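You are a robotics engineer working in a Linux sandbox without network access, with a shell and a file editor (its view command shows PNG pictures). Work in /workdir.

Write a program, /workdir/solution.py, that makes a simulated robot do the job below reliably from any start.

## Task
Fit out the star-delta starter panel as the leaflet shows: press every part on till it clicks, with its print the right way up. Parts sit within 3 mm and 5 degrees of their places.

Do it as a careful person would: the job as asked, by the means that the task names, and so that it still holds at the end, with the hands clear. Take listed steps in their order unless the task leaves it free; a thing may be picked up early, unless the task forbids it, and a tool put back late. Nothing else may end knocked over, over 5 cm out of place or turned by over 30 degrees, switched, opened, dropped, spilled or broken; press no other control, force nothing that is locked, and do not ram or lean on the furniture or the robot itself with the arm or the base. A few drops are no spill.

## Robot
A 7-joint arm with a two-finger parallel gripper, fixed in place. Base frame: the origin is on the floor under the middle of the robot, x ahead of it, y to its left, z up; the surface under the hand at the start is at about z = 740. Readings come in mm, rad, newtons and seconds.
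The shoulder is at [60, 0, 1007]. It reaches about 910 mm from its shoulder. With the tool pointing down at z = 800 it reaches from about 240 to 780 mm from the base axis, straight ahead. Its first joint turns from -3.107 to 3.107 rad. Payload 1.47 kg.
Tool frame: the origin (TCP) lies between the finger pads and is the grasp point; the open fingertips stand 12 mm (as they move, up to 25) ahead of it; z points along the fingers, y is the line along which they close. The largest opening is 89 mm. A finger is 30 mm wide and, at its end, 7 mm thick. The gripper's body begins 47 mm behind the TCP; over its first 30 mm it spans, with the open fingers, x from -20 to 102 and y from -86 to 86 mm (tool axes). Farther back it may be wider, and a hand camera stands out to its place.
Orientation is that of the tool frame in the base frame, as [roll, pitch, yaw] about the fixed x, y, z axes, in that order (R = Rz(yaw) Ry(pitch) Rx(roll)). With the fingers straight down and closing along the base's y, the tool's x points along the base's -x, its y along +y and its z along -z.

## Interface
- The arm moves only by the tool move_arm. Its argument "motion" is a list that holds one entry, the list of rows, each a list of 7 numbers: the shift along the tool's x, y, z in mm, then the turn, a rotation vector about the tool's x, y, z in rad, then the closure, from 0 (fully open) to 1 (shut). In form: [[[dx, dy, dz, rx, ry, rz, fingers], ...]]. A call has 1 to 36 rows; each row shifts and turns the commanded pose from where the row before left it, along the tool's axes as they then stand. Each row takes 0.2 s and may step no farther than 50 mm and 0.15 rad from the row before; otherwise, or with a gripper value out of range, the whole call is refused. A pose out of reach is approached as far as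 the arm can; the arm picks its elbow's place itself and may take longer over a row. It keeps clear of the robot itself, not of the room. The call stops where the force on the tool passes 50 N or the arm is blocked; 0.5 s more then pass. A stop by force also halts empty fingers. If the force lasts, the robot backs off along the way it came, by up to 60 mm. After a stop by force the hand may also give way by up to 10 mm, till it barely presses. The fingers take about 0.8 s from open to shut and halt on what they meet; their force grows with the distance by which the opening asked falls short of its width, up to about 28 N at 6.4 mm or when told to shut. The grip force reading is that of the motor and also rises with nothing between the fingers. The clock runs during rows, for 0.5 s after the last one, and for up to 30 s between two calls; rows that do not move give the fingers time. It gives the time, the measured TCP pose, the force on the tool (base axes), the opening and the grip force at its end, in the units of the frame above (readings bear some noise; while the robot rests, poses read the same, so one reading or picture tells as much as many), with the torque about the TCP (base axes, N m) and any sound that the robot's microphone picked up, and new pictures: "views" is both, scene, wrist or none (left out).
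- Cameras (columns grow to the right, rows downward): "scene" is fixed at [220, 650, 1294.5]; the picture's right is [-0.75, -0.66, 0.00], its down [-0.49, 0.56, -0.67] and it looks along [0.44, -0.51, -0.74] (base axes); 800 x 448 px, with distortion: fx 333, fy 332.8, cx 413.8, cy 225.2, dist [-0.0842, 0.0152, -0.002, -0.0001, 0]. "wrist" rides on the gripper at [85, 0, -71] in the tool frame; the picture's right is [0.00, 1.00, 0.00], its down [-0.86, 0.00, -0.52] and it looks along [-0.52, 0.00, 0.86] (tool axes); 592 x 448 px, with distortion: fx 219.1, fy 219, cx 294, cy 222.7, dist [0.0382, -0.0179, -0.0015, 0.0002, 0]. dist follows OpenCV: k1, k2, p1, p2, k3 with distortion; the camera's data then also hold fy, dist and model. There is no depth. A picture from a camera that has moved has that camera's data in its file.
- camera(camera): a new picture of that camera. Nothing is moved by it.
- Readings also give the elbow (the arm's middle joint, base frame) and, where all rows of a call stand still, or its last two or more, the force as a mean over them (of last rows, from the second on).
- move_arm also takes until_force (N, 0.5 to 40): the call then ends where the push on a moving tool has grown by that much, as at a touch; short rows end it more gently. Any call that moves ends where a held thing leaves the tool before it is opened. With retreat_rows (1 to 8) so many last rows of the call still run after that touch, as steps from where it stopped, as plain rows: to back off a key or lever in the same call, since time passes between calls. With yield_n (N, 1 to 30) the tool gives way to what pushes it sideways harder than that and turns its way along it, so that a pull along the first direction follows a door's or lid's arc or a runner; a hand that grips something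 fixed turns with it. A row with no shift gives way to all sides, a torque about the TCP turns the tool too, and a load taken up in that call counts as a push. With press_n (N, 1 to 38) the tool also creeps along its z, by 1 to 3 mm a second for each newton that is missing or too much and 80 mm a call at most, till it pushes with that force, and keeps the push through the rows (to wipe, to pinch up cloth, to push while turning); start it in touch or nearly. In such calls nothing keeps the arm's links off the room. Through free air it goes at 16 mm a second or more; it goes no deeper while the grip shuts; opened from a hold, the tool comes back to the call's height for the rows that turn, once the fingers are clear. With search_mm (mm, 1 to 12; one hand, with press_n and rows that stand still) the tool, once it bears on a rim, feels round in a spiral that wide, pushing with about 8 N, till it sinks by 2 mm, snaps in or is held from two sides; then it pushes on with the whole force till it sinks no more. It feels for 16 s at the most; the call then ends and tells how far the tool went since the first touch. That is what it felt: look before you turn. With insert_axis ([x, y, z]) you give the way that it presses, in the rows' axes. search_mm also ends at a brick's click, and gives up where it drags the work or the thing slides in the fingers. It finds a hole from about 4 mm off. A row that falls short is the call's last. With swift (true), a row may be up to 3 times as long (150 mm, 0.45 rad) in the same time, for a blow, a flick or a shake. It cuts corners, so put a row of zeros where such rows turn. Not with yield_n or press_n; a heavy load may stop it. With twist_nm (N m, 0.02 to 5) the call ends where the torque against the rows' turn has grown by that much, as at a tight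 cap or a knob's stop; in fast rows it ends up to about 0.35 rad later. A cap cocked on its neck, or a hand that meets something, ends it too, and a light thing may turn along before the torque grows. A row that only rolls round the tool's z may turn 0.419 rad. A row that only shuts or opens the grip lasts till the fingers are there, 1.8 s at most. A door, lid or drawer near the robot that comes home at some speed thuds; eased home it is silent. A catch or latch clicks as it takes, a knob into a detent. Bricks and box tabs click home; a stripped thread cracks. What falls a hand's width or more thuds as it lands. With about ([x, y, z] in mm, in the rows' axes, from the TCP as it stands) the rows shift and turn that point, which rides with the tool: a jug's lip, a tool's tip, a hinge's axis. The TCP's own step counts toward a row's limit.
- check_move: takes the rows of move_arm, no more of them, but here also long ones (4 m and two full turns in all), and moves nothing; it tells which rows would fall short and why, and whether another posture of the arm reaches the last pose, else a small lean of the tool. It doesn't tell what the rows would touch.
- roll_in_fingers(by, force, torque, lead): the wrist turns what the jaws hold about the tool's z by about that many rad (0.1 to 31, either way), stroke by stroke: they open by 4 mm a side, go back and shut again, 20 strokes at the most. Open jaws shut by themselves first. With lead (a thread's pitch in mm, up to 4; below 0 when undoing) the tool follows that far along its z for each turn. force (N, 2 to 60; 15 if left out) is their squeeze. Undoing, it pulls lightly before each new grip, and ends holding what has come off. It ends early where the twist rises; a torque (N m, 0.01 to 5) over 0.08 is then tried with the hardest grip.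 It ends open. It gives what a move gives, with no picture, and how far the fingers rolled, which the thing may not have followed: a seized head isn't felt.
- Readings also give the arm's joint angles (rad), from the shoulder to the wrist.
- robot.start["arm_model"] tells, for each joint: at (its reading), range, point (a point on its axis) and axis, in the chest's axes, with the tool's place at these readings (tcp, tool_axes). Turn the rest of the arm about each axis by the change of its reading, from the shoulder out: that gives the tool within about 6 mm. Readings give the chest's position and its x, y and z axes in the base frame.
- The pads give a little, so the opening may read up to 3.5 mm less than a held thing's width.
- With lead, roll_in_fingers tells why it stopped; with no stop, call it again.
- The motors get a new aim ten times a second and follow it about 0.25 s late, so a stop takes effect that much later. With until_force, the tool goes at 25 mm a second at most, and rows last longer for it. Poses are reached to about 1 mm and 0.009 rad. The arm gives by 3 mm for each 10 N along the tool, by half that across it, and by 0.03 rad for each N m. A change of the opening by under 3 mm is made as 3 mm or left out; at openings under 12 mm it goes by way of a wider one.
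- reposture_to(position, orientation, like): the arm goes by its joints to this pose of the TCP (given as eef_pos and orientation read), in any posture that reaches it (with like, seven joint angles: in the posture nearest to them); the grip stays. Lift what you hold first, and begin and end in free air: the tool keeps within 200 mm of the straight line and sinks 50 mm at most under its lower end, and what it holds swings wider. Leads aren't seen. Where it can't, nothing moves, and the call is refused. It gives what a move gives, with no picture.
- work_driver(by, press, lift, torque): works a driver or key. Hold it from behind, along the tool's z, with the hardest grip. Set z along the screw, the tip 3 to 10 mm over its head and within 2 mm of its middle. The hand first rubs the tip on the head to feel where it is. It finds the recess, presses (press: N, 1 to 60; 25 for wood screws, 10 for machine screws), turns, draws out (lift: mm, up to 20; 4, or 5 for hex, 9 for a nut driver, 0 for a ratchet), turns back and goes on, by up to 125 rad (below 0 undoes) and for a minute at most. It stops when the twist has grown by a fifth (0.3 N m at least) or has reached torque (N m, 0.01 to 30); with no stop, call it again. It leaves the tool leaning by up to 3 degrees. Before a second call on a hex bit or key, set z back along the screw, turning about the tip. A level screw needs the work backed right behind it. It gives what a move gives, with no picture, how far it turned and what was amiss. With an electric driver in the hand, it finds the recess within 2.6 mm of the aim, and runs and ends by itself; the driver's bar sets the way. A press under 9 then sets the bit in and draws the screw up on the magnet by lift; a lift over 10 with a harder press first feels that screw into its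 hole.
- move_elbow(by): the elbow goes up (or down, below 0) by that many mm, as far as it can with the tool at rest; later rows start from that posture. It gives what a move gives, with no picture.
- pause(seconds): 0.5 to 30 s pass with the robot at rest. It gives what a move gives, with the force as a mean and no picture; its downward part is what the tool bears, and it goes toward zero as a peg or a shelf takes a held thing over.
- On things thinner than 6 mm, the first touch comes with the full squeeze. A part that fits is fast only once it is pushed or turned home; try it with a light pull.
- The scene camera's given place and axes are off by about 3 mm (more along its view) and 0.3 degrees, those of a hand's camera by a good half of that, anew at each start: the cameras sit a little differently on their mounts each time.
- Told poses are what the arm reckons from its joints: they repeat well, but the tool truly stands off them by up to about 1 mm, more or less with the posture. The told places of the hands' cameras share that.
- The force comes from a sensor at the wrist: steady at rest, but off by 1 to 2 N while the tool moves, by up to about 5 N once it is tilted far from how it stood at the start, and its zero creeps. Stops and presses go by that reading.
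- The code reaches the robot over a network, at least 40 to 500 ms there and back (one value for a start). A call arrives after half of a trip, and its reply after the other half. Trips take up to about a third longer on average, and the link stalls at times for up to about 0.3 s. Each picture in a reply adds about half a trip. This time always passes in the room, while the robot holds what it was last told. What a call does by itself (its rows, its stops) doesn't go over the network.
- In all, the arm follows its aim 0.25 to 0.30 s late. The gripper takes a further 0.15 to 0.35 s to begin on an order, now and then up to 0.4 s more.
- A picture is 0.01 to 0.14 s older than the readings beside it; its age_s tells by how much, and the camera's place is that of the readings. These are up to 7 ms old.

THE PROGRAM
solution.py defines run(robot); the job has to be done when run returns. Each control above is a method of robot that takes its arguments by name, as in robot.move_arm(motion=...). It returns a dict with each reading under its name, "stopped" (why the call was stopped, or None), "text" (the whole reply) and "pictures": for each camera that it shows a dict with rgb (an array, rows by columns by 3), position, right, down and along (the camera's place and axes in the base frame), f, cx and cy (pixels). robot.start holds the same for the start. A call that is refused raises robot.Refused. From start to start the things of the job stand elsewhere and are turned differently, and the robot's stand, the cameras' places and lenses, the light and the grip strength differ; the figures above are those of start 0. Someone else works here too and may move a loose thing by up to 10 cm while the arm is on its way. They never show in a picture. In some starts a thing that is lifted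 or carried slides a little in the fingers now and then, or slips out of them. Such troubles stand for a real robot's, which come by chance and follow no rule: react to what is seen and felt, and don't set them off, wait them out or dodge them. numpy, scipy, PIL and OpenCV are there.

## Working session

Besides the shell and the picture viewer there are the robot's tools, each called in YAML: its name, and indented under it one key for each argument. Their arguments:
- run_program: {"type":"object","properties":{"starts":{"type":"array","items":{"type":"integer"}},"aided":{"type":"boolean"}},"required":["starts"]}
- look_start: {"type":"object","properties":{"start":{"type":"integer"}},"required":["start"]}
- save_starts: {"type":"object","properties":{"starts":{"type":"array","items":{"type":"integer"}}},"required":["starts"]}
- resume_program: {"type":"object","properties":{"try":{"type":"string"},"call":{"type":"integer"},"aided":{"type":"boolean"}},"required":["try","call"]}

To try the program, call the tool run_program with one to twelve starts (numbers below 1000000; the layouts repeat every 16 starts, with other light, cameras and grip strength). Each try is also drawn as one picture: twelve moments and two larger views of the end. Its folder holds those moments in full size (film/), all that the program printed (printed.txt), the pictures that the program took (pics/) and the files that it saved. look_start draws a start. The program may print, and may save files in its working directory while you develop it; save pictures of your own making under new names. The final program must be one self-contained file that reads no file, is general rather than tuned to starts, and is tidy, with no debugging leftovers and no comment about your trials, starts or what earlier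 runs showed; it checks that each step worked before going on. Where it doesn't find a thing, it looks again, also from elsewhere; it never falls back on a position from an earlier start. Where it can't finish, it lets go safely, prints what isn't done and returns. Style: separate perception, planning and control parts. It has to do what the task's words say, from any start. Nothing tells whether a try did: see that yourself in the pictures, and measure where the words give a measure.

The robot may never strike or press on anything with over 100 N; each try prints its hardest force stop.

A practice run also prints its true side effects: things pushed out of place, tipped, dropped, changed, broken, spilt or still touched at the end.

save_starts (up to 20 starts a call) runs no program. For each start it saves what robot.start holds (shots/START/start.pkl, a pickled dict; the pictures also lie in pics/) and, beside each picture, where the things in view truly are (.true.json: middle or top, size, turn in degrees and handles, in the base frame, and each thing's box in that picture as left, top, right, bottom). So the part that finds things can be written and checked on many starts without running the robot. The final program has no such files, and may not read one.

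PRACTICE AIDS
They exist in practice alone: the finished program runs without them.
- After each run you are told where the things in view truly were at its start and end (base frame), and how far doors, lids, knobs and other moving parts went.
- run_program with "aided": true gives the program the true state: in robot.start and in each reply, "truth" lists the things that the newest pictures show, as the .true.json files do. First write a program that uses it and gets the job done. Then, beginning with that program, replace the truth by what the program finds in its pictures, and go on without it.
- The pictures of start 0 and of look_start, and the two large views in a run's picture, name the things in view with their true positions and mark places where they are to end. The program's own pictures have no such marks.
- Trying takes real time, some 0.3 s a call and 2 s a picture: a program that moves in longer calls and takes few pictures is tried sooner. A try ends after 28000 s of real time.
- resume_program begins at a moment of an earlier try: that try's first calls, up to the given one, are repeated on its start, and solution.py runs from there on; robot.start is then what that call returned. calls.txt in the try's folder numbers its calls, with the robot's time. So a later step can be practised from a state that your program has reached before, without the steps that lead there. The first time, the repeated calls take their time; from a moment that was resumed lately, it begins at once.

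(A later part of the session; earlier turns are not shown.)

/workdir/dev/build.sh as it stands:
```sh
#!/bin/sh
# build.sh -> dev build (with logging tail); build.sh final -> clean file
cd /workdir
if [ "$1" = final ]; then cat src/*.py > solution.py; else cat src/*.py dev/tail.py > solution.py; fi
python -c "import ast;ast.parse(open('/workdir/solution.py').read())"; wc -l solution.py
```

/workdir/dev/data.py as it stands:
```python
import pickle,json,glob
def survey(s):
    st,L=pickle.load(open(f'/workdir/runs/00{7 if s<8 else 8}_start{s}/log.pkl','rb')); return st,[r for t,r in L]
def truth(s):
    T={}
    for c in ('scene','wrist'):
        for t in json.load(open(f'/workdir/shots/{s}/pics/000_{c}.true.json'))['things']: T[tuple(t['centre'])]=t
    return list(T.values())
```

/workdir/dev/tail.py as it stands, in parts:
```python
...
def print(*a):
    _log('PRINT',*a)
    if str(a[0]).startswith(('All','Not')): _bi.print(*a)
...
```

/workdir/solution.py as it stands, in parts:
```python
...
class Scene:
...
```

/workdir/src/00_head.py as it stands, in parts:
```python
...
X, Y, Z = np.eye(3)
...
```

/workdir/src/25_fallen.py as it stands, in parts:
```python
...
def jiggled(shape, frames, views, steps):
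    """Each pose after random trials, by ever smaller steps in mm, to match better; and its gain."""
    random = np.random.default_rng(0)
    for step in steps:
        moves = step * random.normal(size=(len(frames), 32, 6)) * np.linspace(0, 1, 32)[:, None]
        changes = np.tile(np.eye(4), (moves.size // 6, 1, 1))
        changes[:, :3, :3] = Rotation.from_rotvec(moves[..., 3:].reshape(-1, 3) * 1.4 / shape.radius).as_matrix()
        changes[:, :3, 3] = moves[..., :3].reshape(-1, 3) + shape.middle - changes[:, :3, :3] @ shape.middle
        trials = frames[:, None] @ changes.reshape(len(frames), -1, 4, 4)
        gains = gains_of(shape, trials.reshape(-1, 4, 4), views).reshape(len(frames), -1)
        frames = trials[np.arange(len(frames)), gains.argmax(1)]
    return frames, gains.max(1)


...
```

```bash
cd /workdir && sed -i 's/after random trials, by ever smaller steps/after random changes, by ever smaller steps/; s/\btrials\b/variants/g' src/25_fallen.py && sh dev/build.sh final && grep -n "variants\|random changes" solution.py && python -c "
import importlib.util as u
s=u.spec_from_file_location('s','solution.py');m=u.module_from_spec(s);import sys;sys.modules['s']=m;s.loader.exec_module(m);m.Scene();print('ok')"
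```

```text
2649 solution.py
1152:    """Each pose after random changes, by ever smaller steps in mm, to match better; and its gain."""
1159:        variants = frames[:, None] @ changes.reshape(len(frames), -1, 4, 4)
1160:        gains = gains_of(shape, variants.reshape(-1, 4, 4), views).reshape(len(frames), -1)
1161:        frames = variants[np.arange(len(frames)), gains.argmax(1)]
ok
```

run_program:
  starts: [48,49,50,51,52,53,54,55]

```text
start 48: the program ran to its end; ended at 1666 s after 726 calls; force stops 0; side effects: none; picture: runs/016_start48/film.png
truly, at the start (base frame, mm): end stop middle [343.0, 490.0, 746.0], turned 6.0 degrees; terminal block middle [436.0, -163.0, 748.0], turned -44.0 degrees; terminal block middle [283.0, -400.0, 748.0], turned -139.0 degrees; terminal block middle [384.0, 288.0, 748.0], turned -79.0 degrees; terminal block middle [648.0, -213.0, 748.0], turned -104.0 degrees; end stop middle [268.0, -172.0, 746.0], turned -47.0 degrees; timer base middle [571.0, 227.0, 754.0], turned -109.0 degrees; control breaker middle [479.0, 405.0, 778.0], turned -78.0 degrees; three-pole breaker middle [504.0, 313.0, 767.0], turned -95.0 degrees; relay base middle [565.0, -390.0, 754.0], turned 171.0 degrees; overload relay middle [501.0, -251.0, 774.0], turned -72.0 degrees; small contactor middle [404.0, -247.0, 780.0], turned -80.0 degrees; small contactor middle [435.0, 588.0, 762.0], turned 42.0 degrees; main contactor middle [274.0, 253.0, 767.0], turned -61.0 degrees; auxiliary block middle [231.0, 66.0, 756.0], turned 107.0 degrees; plug-in timer middle [487.0, 480.0, 760.0], turned 130.0 degrees
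truly, at the end (base frame, mm): end stop middle [477.0, 12.0, 769.0], turned 90.0 degrees; terminal block middle [477.0, -6.0, 775.0], turned 90.0 degrees; terminal block middle [477.0, -26.0, 775.0], turned -89.0 degrees; terminal block middle [477.0, -46.0, 775.0], turned 90.0 degrees; terminal block middle [477.0, -66.0, 775.0], turned -90.0 degrees; end stop middle [477.0, -84.0, 769.0], turned 90.0 degrees; timer base middle [477.0, 62.0, 762.0], turned -90.0 degrees; control breaker middle [477.0, 111.0, 786.0], turned -90.0 degrees; three-pole breaker middle [477.0, 163.0, 786.0], turned -90.0 degrees; relay base middle [353.0, -80.0, 762.0], turned -90.0 degrees; overload relay middle [353.0, -21.0, 782.0], turned -90.0 degrees; small contactor middle [353.0, 40.0, 788.0], turned -90.0 degrees; small contactor middle [353.0, 101.0, 788.0], turned -90.0 degrees; main contactor middle [353.0, 167.0, 791.0], turned -90.0 degrees; auxiliary block middle [353.0, 167.0, 844.0], turned -90.0 degrees; plug-in timer middle [477.0, 62.0, 802.0], turned -90.0 degrees
A step is given up: the auxiliary block slipped out.
A step is given up: the blue terminal block slipped out.
A step is given up: the blue terminal block slipped out.
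A step is given up: the delta contactor slipped out.
A step is given up: the fingers missed the overload relay.
A step is given up: a part is no longer where it was.
A step is given up: the relay base slipped out.
A step is given up: the plug-in timer slipped out.
All parts are mounted.

start 49: the program ran to its end; ended at 1371 s after 545 calls; force stops 0; side effects: none; picture: runs/016_start49/film.png
truly, at the start (base frame, mm): end stop middle [467.0, 552.0, 746.0], turned -17.0 degrees; terminal block middle [627.0, -167.0, 748.0], turned -126.0 degrees; terminal block middle [371.0, -395.0, 748.0], turned 33.0 degrees; terminal block middle [290.0, 268.0, 748.0], turned -103.0 degrees; terminal block middle [308.0, -300.0, 748.0], turned -27.0 degrees; end stop middle [314.0, -214.0, 746.0], turned -20.0 degrees; timer base middle [633.0, 462.0, 754.0], turned 118.0 degrees; control breaker middle [430.0, 342.0, 778.0], turned -87.0 degrees; three-pole breaker middle [604.0, 170.0, 778.0], turned 36.0 degrees; relay base middle [604.0, -427.0, 754.0], turned 54.0 degrees; overload relay middle [454.0, -246.0, 762.0], turned -13.0 degrees; small contactor middle [666.0, -297.0, 762.0], turned -102.0 degrees; small contactor middle [719.0, 299.0, 762.0], turned 47.0 degrees; main contactor middle [427.0, 236.0, 767.0], turned -139.0 degrees; auxiliary block middle [444.0, 413.0, 756.0], turned 78.0 degrees; plug-in timer middle [597.0, 352.0, 760.0], turned -92.0 degrees
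truly, at the end (base frame, mm): terminal block middle [527.0, -56.0, 775.0], turned 90.0 degrees; terminal block middle [527.0, -76.0, 775.0], turned 90.0 degrees; terminal block middle [527.0, -96.0, 775.0], turned 90.0 degrees; terminal block middle [527.0, -116.0, 775.0], turned 90.0 degrees; end stop middle [527.0, -38.0, 769.0], turned 90.0 degrees; timer base middle [527.0, 12.0, 762.0], turned -90.0 degrees; control breaker middle [527.0, 61.0, 786.0], turned -90.0 degrees; three-pole breaker middle [527.0, 113.0, 786.0], turned -90.0 degrees; relay base middle [403.0, -130.0, 762.0], turned -90.0 degrees; overload relay middle [403.0, -71.0, 782.0], turned -90.0 degrees; small contactor middle [403.0, 51.0, 788.0], turned -90.0 degrees; small contactor middle [403.0, -10.0, 788.0], turned -90.0 degrees; main contactor middle [403.0, 117.0, 791.0], turned -90.0 degrees; auxiliary block middle [403.0, 117.0, 844.0], turned -90.0 degrees; plug-in timer middle [527.0, 12.0, 802.0], turned -90.0 degrees; plug-in relay middle [403.0, -130.0, 790.0], turned -90.0 degrees
All parts are mounted.

start 50: the program ran to its end; ended at 1360 s after 623 calls; force stops 0; side effects: none; picture: runs/016_start50/film.png
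truly, at the start (base frame, mm): end stop middle [583.0, 144.0, 746.0], turned 39.0 degrees; terminal block middle [262.0, -415.0, 748.0], turned 23.0 degrees; terminal block middle [472.0, -246.0, 748.0], turned -7.0 degrees; terminal block middle [290.0, 241.0, 748.0], turned -69.0 degrees; terminal block middle [582.0, 1.0, 748.0], turned 5.0 degrees; end stop middle [617.0, -240.0, 746.0], turned -111.0 degrees; timer base middle [650.0, 515.0, 754.0], turned -65.0 degrees; control breaker middle [387.0, 329.0, 778.0], turned -81.0 degrees; three-pole breaker middle [505.0, 297.0, 767.0], turned -75.0 degrees; relay base middle [721.0, -292.0, 754.0], turned 24.0 degrees; overload relay middle [494.0, -373.0, 762.0], turned -101.0 degrees; small contactor middle [341.0, -167.0, 762.0], turned -119.0 degrees; small contactor middle [419.0, 480.0, 762.0], turned 16.0 degrees; main contactor middle [279.0, 347.0, 767.0], turned -103.0 degrees; auxiliary block middle [260.0, 150.0, 756.0], turned -75.0 degrees; plug-in timer middle [725.0, 346.0, 760.0], turned -6.0 degrees
truly, at the end (base frame, mm): end stop middle [477.0, 12.0, 769.0], turned 90.0 degrees; terminal block middle [477.0, -6.0, 775.0], turned 90.0 degrees; terminal block middle [477.0, -26.0, 775.0], turned 90.0 degrees; terminal block middle [477.0, -46.0, 775.0], turned 90.0 degrees; terminal block middle [477.0, -66.0, 775.0], turned 90.0 degrees; end stop middle [477.0, -84.0, 769.0], turned 90.0 degrees; timer base middle [477.0, 62.0, 762.0], turned -90.0 degrees; control breaker middle [477.0, 111.0, 786.0], turned -90.0 degrees; three-pole breaker middle [477.0, 163.0, 786.0], turned -90.0 degrees; relay base middle [353.0, -80.0, 762.0], turned -90.0 degrees; overload relay middle [353.0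, -21.0, 782.0], turned -90.0 degrees; small contactor middle [353.0, 40.0, 788.0], turned -90.0 degrees; small contactor middle [353.0, 101.0, 788.0], turned -90.0 degrees; main contactor middle [353.0, 167.0, 791.0], turned -90.0 degrees; auxiliary block middle [353.0, 167.0, 844.0], turned -90.0 degrees; plug-in timer middle [477.0, 62.0, 802.0], turned -90.0 degrees
All parts are mounted.

start 51: the program ran to its end; ended at 1385 s after 621 calls; force stops 0; side effects: none; picture: runs/016_start51/film.png
truly, at the start (base frame, mm): end stop middle [347.0, 435.0, 746.0], turned 146.0 degrees; terminal block middle [447.0, -80.0, 767.0], turned 79.0 degrees; terminal block middle [277.0, 18.0, 748.0], turned 15.0 degrees; terminal block middle [351.0, 609.0, 748.0], turned 21.0 degrees; terminal block middle [629.0, -16.0, 748.0], turned 8.0 degrees; end stop middle [532.0, -108.0, 746.0], turned 106.0 degrees; timer base middle [473.0, 605.0, 754.0], turned -14.0 degrees; control breaker middle [518.0, 425.0, 778.0], turned -118.0 degrees; three-pole breaker middle [629.0, 390.0, 767.0], turned -111.0 degrees; relay base middle [649.0, -353.0, 754.0], turned -174.0 degrees; overload relay middle [598.0, -195.0, 762.0], turned 1.0 degrees; small contactor middle [466.0, -212.0, 762.0], turned 70.0 degrees; small contactor middle [275.0, 286.0, 762.0], turned 18.0 degrees; main contactor middle [407.0, 339.0, 767.0], turned 179.0 degrees; auxiliary block middle [712.0, 492.0, 756.0], turned -166.0 degrees; plug-in timer middle [629.0, 242.0, 760.0], turned -84.0 degrees
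truly, at the end (base frame, mm): end stop middle [527.0, -34.0, 769.0], turned 90.0 degrees; terminal block middle [527.0, 44.0, 775.0], turned -90.0 degrees; terminal block middle [527.0, 24.0, 775.0], turned 90.0 degrees; terminal block middle [527.0, 4.0, 775.0], turned -90.0 degrees; terminal block middle [527.0, -16.0, 775.0], turned 90.0 degrees; end stop middle [527.0, 62.0, 769.0], turned 90.0 degrees; timer base middle [527.0, 112.0, 762.0], turned -90.0 degrees; control breaker middle [527.0, 161.0, 786.0], turned -90.0 degrees; three-pole breaker middle [527.0, 213.0, 786.0], turned -90.0 degrees; relay base middle [403.0, -30.0, 762.0], turned -90.0 degrees; overload relay middle [403.0, 29.0, 782.0], turned -90.0 degrees; small contactor middle [403.0, 151.0, 788.0], turned -90.0 degrees; small contactor middle [403.0, 90.0, 788.0], turned -90.0 degrees; main contactor middle [403.0, 217.0, 791.0], turned -90.0 degrees; auxiliary block middle [403.0, 217.0, 844.0], turned -90.0 degrees; plug-in timer middle [527.0, 112.0, 802.0], turned -90.0 degrees
All parts are mounted.

start 52: the program ran to its end; ended at 1504 s after 651 calls; force stops 0; side effects: none; picture: runs/016_start52/film.png
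truly, at the start (base frame, mm): end stop middle [575.0, 27.0, 746.0], turned -126.0 degrees; terminal block middle [248.0, -412.0, 748.0], turned 9.0 degrees; terminal block middle [340.0, -739.0, 748.0], turned 156.0 degrees; terminal block middle [333.0, 200.0, 748.0], turned -97.0 degrees; terminal block middle [306.0, -613.0, 748.0], turned 23.0 degrees; end stop middle [231.0, -266.0, 746.0], turned 154.0 degrees; timer base middle [434.0, 225.0, 754.0], turned 178.0 degrees; control breaker middle [421.0, 102.0, 778.0], turned -84.0 degrees; three-pole breaker middle [473.0, -6.0, 767.0], turned 166.0 degrees; relay base middle [461.0, -552.0, 754.0], turned 158.0 degrees; overload relay middle [590.0, -656.0, 762.0], turned 28.0 degrees; small contactor middle [363.0, -488.0, 762.0], turned -74.0 degrees; small contactor middle [550.0, 123.0, 780.0], turned -106.0 degrees; main contactor middle [731.0, 68.0, 767.0], turned 170.0 degrees; auxiliary block middle [340.0, -27.0, 756.0], turned -54.0 degrees; plug-in timer middle [633.0, 249.0, 760.0], turned 165.0 degrees
truly, at the end (base frame, mm): end stop middle [477.0, -384.0, 769.0], turned -90.0 degrees; terminal block middle [477.0, -306.0, 775.0], turned -90.0 degrees; terminal block middle [477.0, -326.0, 775.0], turned 90.0 degrees; terminal block middle [477.0, -346.0, 775.0], turned 90.0 degrees; terminal block middle [477.0, -366.0, 775.0], turned 90.0 degrees; end stop middle [477.0, -288.0, 769.0], turned 90.0 degrees; timer base middle [477.0, -238.0, 762.0], turned -90.0 degrees; control breaker middle [477.0, -189.0, 786.0], turned -90.0 degrees; three-pole breaker middle [477.0, -137.0, 786.0], turned -90.0 degrees; relay base middle [353.0, -380.0, 762.0], turned -89.0 degrees; overload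 relay middle [353.0, -321.0, 782.0], turned -90.0 degrees; small contactor middle [353.0, -199.0, 788.0], turned -90.0 degrees; small contactor middle [353.0, -260.0, 788.0], turned -90.0 degrees; main contactor middle [353.0, -133.0, 791.0], turned -90.0 degrees; auxiliary block middle [353.0, -133.0, 844.0], turned -90.0 degrees; plug-in timer middle [477.0, -238.0, 802.0], turned -90.0 degrees
A step is given up: the yellow terminal block slipped out.
A step is given up: the left end stop slipped out.
A step is given up: the timer base slipped out.
A step is given up: the fingers missed the delta contactor.
A step is given up: a part is no longer where it was.
A step is given up: the relay base slipped out.
All parts are mounted.

start 53: the program ran to its end; ended at 1227 s after 556 calls; force stops 0; side effects: none; picture: runs/016_start53/film.png
truly, at the start (base frame, mm): end stop middle [178.0, -260.0, 746.0], turned -64.0 degrees; terminal block middle [279.0, -578.0, 748.0], turned 49.0 degrees; terminal block middle [48.0, -412.0, 748.0], turned -122.0 degrees; terminal block middle [683.0, -13.0, 748.0], turned 41.0 degrees; terminal block middle [53.0, -574.0, 748.0], turned 118.0 degrees; end stop middle [-60.0, -576.0, 746.0], turned 126.0 degrees; timer base middle [674.0, -131.0, 754.0], turned -106.0 degrees; control breaker middle [424.0, -127.0, 778.0], turned -103.0 degrees; three-pole breaker middle [544.0, 39.0, 767.0], turned -35.0 degrees; relay base middle [129.0, -617.0, 754.0], turned 28.0 degrees; overload relay middle [44.0, -742.0, 762.0], turned 86.0 degrees; small contactor middle [144.0, -468.0, 762.0], turned -165.0 degrees; small contactor middle [663.0, -285.0, 762.0], turned 72.0 degrees; main contactor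 middle [558.0, -198.0, 767.0], turned 1.0 degrees; auxiliary block middle [387.0, -26.0, 756.0], turned 129.0 degrees; plug-in timer middle [444.0, 43.0, 760.0], turned 39.0 degrees
truly, at the end (base frame, mm): end stop middle [346.0, -400.0, 769.0], turned 45.0 degrees; terminal block middle [333.0, -412.0, 775.0], turned -135.0 degrees; terminal block middle [319.0, -426.0, 775.0], turned 45.0 degrees; terminal block middle [305.0, -441.0, 775.0], turned 45.0 degrees; terminal block middle [291.0, -455.0, 775.0], turned 45.0 degrees; end stop middle [278.0, -467.0, 769.0], turned -135.0 degrees; timer base middle [381.0, -364.0, 762.0], turned -135.0 degrees; control breaker middle [416.0, -330.0, 786.0], turned -135.0 degrees; three-pole breaker middle [453.0, -293.0, 786.0], turned -135.0 degrees; relay base middle [193.0, -377.0, 762.0], turned -135.0 degrees; overload relay middle [235.0, -335.0, 782.0], turned -135.0 degrees; small contactor middle [278.0, -292.0, 788.0], turned -135.0 degrees; small contactor middle [321.0, -249.0, 788.0], turned -135.0 degrees; main contactor middle [368.0, -202.0, 791.0], turned -135.0 degrees; auxiliary block middle [368.0, -202.0, 844.0], turned -135.0 degrees; plug-in timer middle [381.0, -364.0, 802.0], turned -135.0 degrees
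All parts are mounted.

start 54: the program ran to its end; ended at 1821 s after 710 calls; force stops 0; side effects: none; picture: runs/016_start54/film.png
truly, at the start (base frame, mm): end stop middle [681.0, 302.0, 746.0], turned 179.0 degrees; terminal block middle [255.0, -249.0, 748.0], turned 132.0 degrees; terminal block middle [237.0, -26.0, 748.0], turned 17.0 degrees; terminal block middle [286.0, 426.0, 748.0], turned 136.0 degrees; terminal block middle [479.0, -316.0, 748.0], turned -26.0 degrees; end stop middle [571.0, -206.0, 746.0], turned 18.0 degrees; timer base middle [358.0, 336.0, 754.0], turned -93.0 degrees; control breaker middle [448.0, 310.0, 778.0], turned -116.0 degrees; three-pole breaker middle [547.0, 214.0, 767.0], turned -68.0 degrees; relay base middle [386.0, -461.0, 754.0], turned 144.0 degrees; overload relay middle [585.0, -295.0, 762.0], turned -93.0 degrees; small contactor middle [373.0, -282.0, 762.0], turned -19.0 degrees; small contactor middle [546.0, 470.0, 762.0], turned 78.0 degrees; main contactor middle [447.0, 205.0, 767.0], turned -146.0 degrees; auxiliary block middle [262.0, 172.0, 756.0], turned 93.0 degrees; plug-in timer middle [423.0, 458.0, 760.0], turned -4.0 degrees
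truly, at the end (base frame, mm): end stop middle [477.0, -184.0, 769.0], turned 90.0 degrees; terminal block middle [477.0, -106.0, 775.0], turned -90.0 degrees; terminal block middle [477.0, -126.0, 775.0], turned -90.0 degrees; terminal block middle [477.0, -146.0, 775.0], turned -90.0 degrees; terminal block middle [477.0, -166.0, 775.0], turned 90.0 degrees; end stop middle [477.0, -88.0, 769.0], turned 90.0 degrees; timer base middle [477.0, -38.0, 762.0], turned -90.0 degrees; control breaker middle [477.0, 11.0, 786.0], turned -90.0 degrees; three-pole breaker middle [477.0, 63.0, 786.0], turned -90.0 degrees; relay base middle [353.0, -180.0, 762.0], turned -90.0 degrees; overload relay middle [353.0, -121.0, 782.0], turned -90.0 degrees; small contactor middle [353.0, 1.0, 788.0], turned -90.0 degrees; small contactor middle [353.0, -60.0, 788.0], turned -90.0 degrees; main contactor middle [353.0, 67.0, 791.0], turned -90.0 degrees; auxiliary block middle [353.0, 67.0, 844.0], turned -90.0 degrees; plug-in timer middle [477.0, -38.0, 802.0], turned -90.0 degrees
A step is given up: the yellow terminal block slipped out.
A step is given up: the green terminal block slipped out.
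A step is given up: the fingers missed the green terminal block.
A step is given up: a part is no longer where it was.
A step is given up: the three-pole breaker slipped out.
A step is given up: the star contactor slipped out.
A step is given up: the plug-in relay slipped out.
All parts are mounted.

start 55: the program ran to its end; ended at 1427 s after 609 calls; force stops 0; side effects: none; picture: runs/016_start55/film.png
truly, at the start (base frame, mm): end stop middle [266.0, 350.0, 746.0], turned 100.0 degrees; terminal block middle [285.0, -92.0, 748.0], turned -128.0 degrees; terminal block middle [520.0, -387.0, 748.0], turned -162.0 degrees; terminal block middle [338.0, 578.0, 748.0], turned -132.0 degrees; terminal block middle [742.0, -288.0, 748.0], turned 1.0 degrees; end stop middle [533.0, -161.0, 746.0], turned -168.0 degrees; timer base middle [385.0, 338.0, 754.0], turned -173.0 degrees; control breaker middle [435.0, 416.0, 778.0], turned -63.0 degrees; three-pole breaker middle [635.0, 597.0, 767.0], turned 160.0 degrees; relay base middle [633.0, -218.0, 754.0], turned 90.0 degrees; overload relay middle [446.0, -192.0, 762.0], turned -164.0 degrees; small contactor middle [343.0, -325.0, 762.0], turned 149.0 degrees; small contactor middle [324.0, 452.0, 762.0], turned 89.0 degrees; main contactor middle [294.0, 218.0, 767.0], turned 71.0 degrees; auxiliary block middle [484.0, 580.0, 756.0], turned 104.0 degrees; plug-in timer middle [601.0, 336.0, 760.0], turned 111.0 degrees
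truly, at the end (base frame, mm): end stop middle [527.0, -34.0, 769.0], turned 90.0 degrees; terminal block middle [527.0, 44.0, 775.0], turned 90.0 degrees; terminal block middle [527.0, 24.0, 775.0], turned 90.0 degrees; terminal block middle [527.0, 4.0, 775.0], turned 90.0 degrees; terminal block middle [527.0, -16.0, 775.0], turned 90.0 degrees; end stop middle [527.0, 62.0, 769.0], turned -90.0 degrees; timer base middle [527.0, 112.0, 762.0], turned -90.0 degrees; control breaker middle [527.0, 161.0, 786.0], turned -90.0 degrees; three-pole breaker middle [527.0, 213.0, 786.0], turned -90.0 degrees; relay base middle [403.0, -30.0, 762.0], turned -90.0 degrees; overload relay middle [403.0, 29.0, 782.0], turned -90.0 degrees; small contactor middle [403.0, 90.0, 788.0], turned -90.0 degrees; small contactor middle [403.0, 151.0, 788.0], turned -90.0 degrees; main contactor middle [403.0, 217.0, 791.0], turned -90.0 degrees; auxiliary block middle [403.0, 217.0, 844.0], turned -90.0 degrees; plug-in timer middle [527.0, 112.0, 802.0], turned -90.0 degrees
A step is given up: the fingers missed the left end stop.
A step is given up: a part is no longer where it was.
A step is given up: the fingers missed the plug-in timer.
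All parts are mounted.
```

View /workdir/runs/016_start49/film.png

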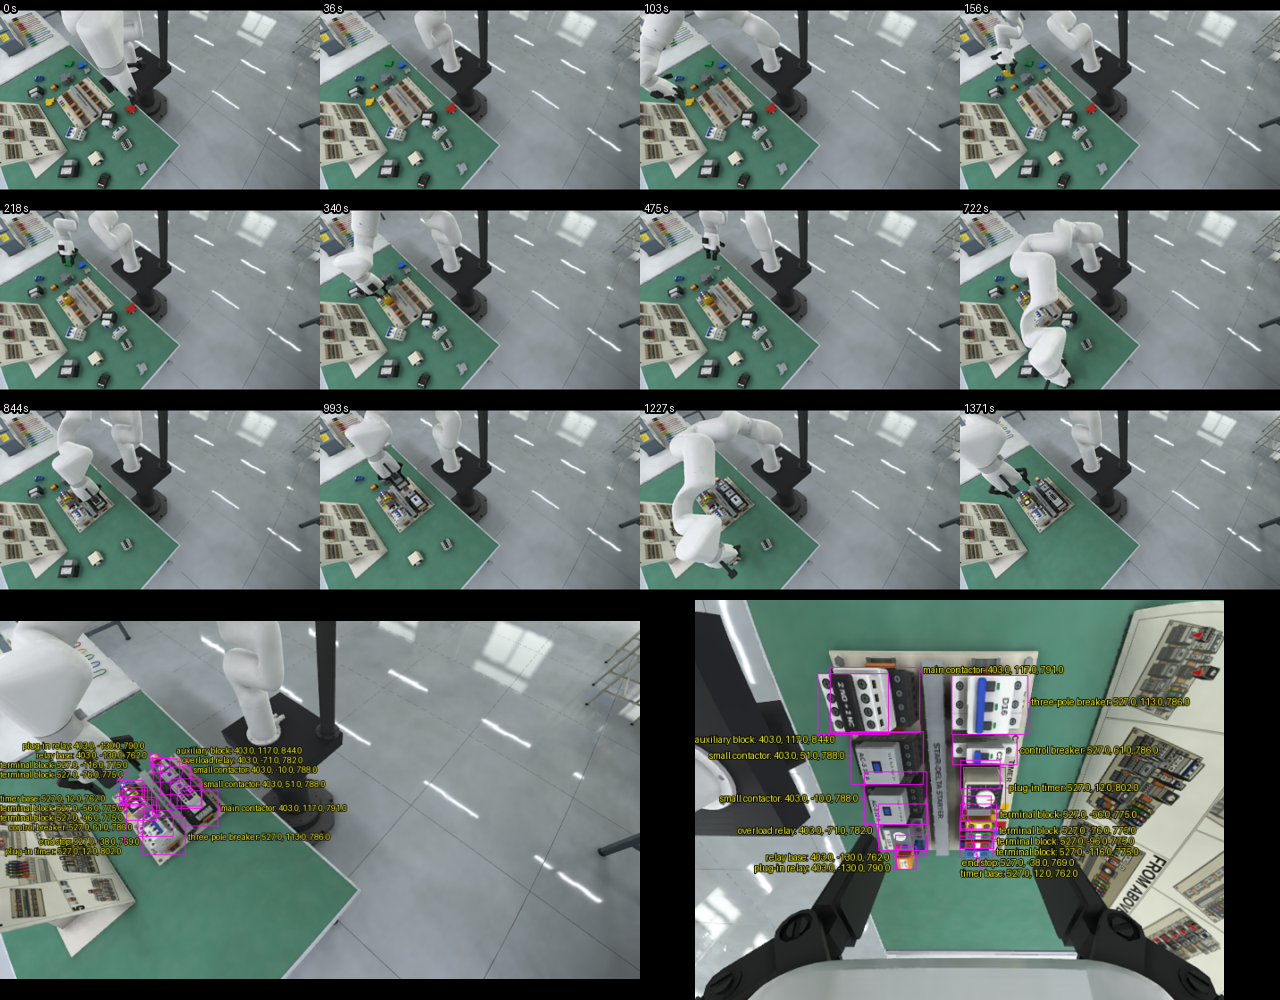

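```bash
cd /workdir; cp solution.py v/solution_run016.py; ls runs/016_start48 runs/016_start48/film; ls runs/016_start48/pics | tail -10; tail -8 runs/016_start48/calls.txt | cut -c1-250; sed -n 1,60p dev/env.py; cat dev/rect.py
```

```text
runs/016_start48:
calls.txt
film
film.png
pics
printed.txt
solution.py

runs/016_start48/film:
00_0s.png
01_45s.png
02_100s.png
03_171s.png
04_262s.png
05_412s.png
06_564s.png
07_825s.png
08_964s.png
09_1187s.png
10_1389s.png
11_1666s.png
783_wrist.json
783_wrist.png
784_wrist.json
784_wrist.png
785_wrist.json
785_wrist.png
787_wrist.json
787_wrist.png
788_wrist.json
788_wrist.png
719 1650.0 s move_arm
720 1651.7 s reposture_to
721 1652.9 s move_arm
722 1654.9 s move_arm
723 1661.2 s move_arm
724 1663.0 s reposture_to
725 1664.2 s move_arm
726 1666.1 s move_arm
import glob,pickle,time,sys
for _f in sorted(glob.glob('/workdir/src/*.py')): exec(compile(open(_f).read(),_f,'exec'))
exec(open('/workdir/dev/data.py').read())
np.set_printoptions(precision=2,suppress=True,linewidth=170)
def toolof(r): return pose(Rotation.from_euler('xyz',r['orientation']).as_matrix(),r['eef_pos'])
def mkviews(L,mount=np.eye(4)):
    out=[];g=np.ones(3)
    for r in L: out.append(View(r['pictures']['wrist'],toolof(r),r['finger_gap'],mount,g)); g=out[-1].gain
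    return out
def draw(v,things,k=1,mask=False):
    im=np.clip(255*(v.rgb*v.gain/255)**.8,0,255).astype(np.uint8)[...,::-1].copy()
    if mask: im[v.hand_depth<5000,2]=160
    im=cv2.resize(im,None,fx=k,fy=k,interpolation=cv2.INTER_CUBIC)
    for t in things:
        p,o=outline(t.shape,t.pose,v)
        for q in (v.project(p)+.5)*k-.5: cv2.circle(im,(int(q[0]*8),int(q[1]*8)),5,(255,0,255),-1,cv2.LINE_AA,3)
    return im
def grid(ims,n):
    ims=list(ims)+[ims[0]*0]*(-len(ims)%n); return np.vstack([np.hstack(ims[i:i+n]) for i in range(0,len(ims),n)])
def crop(v,t,n=230,show=True):
    c=carry(t.pose,t.shape.middle); u=v.project(c); s=t.shape.radius*v.lens[0,0]/max(v.distances(c),20)*1.25; k=n/(2*s)
    M=np.array([[k,0,n/2-k*u[0]],[0,k,n/2-k*u[1]]]); im=cv2.warpAffine(np.clip(255*(v.rgb*v.gain/255)**.8,0,255).astype(np.uint8)[...,::-1],M,(n,n),flags=cv2.INTER_CUBIC)
    if show:
        for q in v.project(outline(t.shape,t.pose,v)[0])@M[:,:2].T+M[:,2]: cv2.circle(im,(int(q[0]*8),int(q[1]*8)),7,(255,0,255),-1,cv2.LINE_AA,3)
    return im
class TT:
    def __init__(s,shape,pose): s.shape=shape; s.pose=pose
exec(open('/workdir/dev/cal0.py').read().split("sets=[")[0])
D0=np.load('/workdir/dev/delta0.npy')
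def rect(ps,o,ex,ey,hx,hy,sc=6,mincos=.3,delta=D0,gam=.8):
    o,ex,ey=map(lambda a:np.array(a,float),(o,ex,ey)); n=np.cross(ex,ey)
    gx=(np.arange(int(2*hx*sc))+.5)/sc-hx; gy=hy-(np.arange(int(2*hy*sc))+.5)/sc
    X=o+gx[None,:,None]*ex+gy[:,None,None]*ey; out=[]
    for p in ps:
        p=corr(p,delta); d=p['position']-o
        if abs(d@n)/np.linalg.norm(d)<mincos or d@n<0: continue
        m=proj(p,X).reshape(len(gy),len(gx),2).astype(np.float32)
        out.append(cv2.remap(np.ascontiguousarray(p['rgb'][...,::-1]),m[...,0],m[...,1],cv2.INTER_CUBIC))
    im=np.mean(out,0) if out else np.zeros((len(gy),len(gx),3))
    im=(255*(im/255.)**gam).astype(np.uint8).copy()
    for k in range(-200,200,5):
        for j in range(-200,200,5):
            x,y=int((k+hx)*sc),int((hy-j)*sc)
            if k%10==0 and j%10==0: cv2.drawMarker(im,(x,y),(255,0,255) if k and j else (0,255,255),cv2.MARKER_CROSS,5,1)
    return im
def tile(ims,W=1900):
    rows=[];cur=[];w=0
    for i in ims:
        if w+i.shape[1]>W: rows.append(cur);cur=[];w=0
        cur.append(i);w+=i.shape[1]+4
    rows.append(cur); H=sum(max(i.shape[0] for i in r)+4 for r in rows); out=np.zeros((H,W,3),np.uint8); y=0
    for r in rows:
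        x=0
        for i in r: out[y:y+i.shape[0],x:x+i.shape[1]]=i; x+=i.shape[1]+4
        y+=max(i.shape[0] for i in r)+4
    return out
TR={(t['name'],tuple(t['centre'])):t for t,r in L}
```

```bash
cd /workdir && cat runs/016_start48/pics/788_wrist.json; cat > dev/ver.py <<'E'
"""ver.py RUN start:x,y,yaw ... (true middle of the main contactor at the end) -> v/ver.png"""
import sys,glob,json,cv2,numpy as np
def load(f):
    d=json.load(open(f[:-4]+'.json')); d['im']=cv2.imread(f); return d
def proj(d,X):
    R=np.array([d['right'],d['down'],d['along']]); P=(X.reshape(-1,3)-d['position'])@R.T
    K=np.array([[d['f'],0,d['cx']],[0,d.get('fy',d['f']),d['cy']],[0,0,1.]])
    return cv2.projectPoints(P,np.zeros(3),np.zeros(3),K,np.array(d['dist'],float))[0].reshape(*X.shape[:-1],2).astype(np.float32)
def rect(d,o,ex,ey,hx,hy,sc):
    gx=(np.arange(int(2*hx*sc))+.5)/sc-hx; gy=hy-(np.arange(int(2*hy*sc))+.5)/sc
    m=proj(d,o+gx[None,:,None]*ex+gy[:,None,None]*ey); return cv2.remap(d['im'],m[...,0],m[...,1],cv2.INTER_CUBIC)
rows=[]
for a in sys.argv[2:]:
    s,r=a.split(':'); x,y,yaw=map(float,r.split(',')); c,sn=np.cos(np.radians(yaw)),np.sin(np.radians(yaw))
    ex,ey=np.array([c,sn,0]),np.array([-sn,c,0]); O=np.array([x,y,0])+117.3*ex+62*ey
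    ds=[load(f) for f in sorted(glob.glob(f'runs/{sys.argv[1]}_start{s}/pics/*_wrist.png'),key=lambda f:int(f.split('/')[-1].split('_')[0]))[-45:]]
    def best(p,cands):
        def q(d):
            u=proj(d,p[None])[0]; ok=30<u[0]<560 and 20<u[1]<300 and (p-d['position'])@d['along']>0
            return np.linalg.norm(p-d['position'])+1e4*(not ok)
        return min(cands,key=q)
    P=lambda u,v,z:O+u*ex+v*ey+[0,0,z]
    last=ds[-7:]
    relay=P(130.2,-62,810.7); far=P(86,62,795); mid=P(0,0,815)
    top=lambda p:min(last,key=lambda d:np.linalg.norm((p-d['position'])[:2])+1e4*(not(30<proj(d,p[None])[0][0]<560 and 20<proj(d,p[None])[0][1]<330)))
    near=[d for d in ds if np.linalg.norm((relay-d['position'])[:2])<110 and 130<d['position'][2]-relay[2]<200] or last
    ims=[rect(top(mid),mid,ex,ey,175,115,1),rect(top(far),far,ex,ey,80,57.5,2),rect(best(relay,last),relay,ex,ey,28.75,28.75,4)]
    im=np.hstack(ims); im=(255*(im/255.)**.8).astype(np.uint8); cv2.putText(im,s,(2,16),0,.6,(0,255,255),2); rows.append(im)
rows+= [rows[0]*0]*(len(rows)%2)
cv2.imwrite('v/ver.png',np.vstack([np.hstack(rows[i:i+2]) for i in range(0,len(rows),2)]))
E
python dev/ver.py 016 48:353,167,-90 49:403,117,-90 50:353,167,-90 51:403,217,-90 52:353,-133,-90 53:368,-202,-135 54:353,67,-90 55:403,217,-90
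```

```text
{"position": [445.2, 186.4, 1039.6], "right": [1.0, 0.0012, -0.0034], "down": [0.0028, -0.8546, 0.5193], "along": [-0.0023, -0.5193, -0.8546], "f": 219.1, "cx": 294.0, "cy": 222.7, "fy": 219.0, "dist": [0.0382, -0.0179, -0.0015, 0.0002, 0], "model": "radial", "age_s": 0.055}
```

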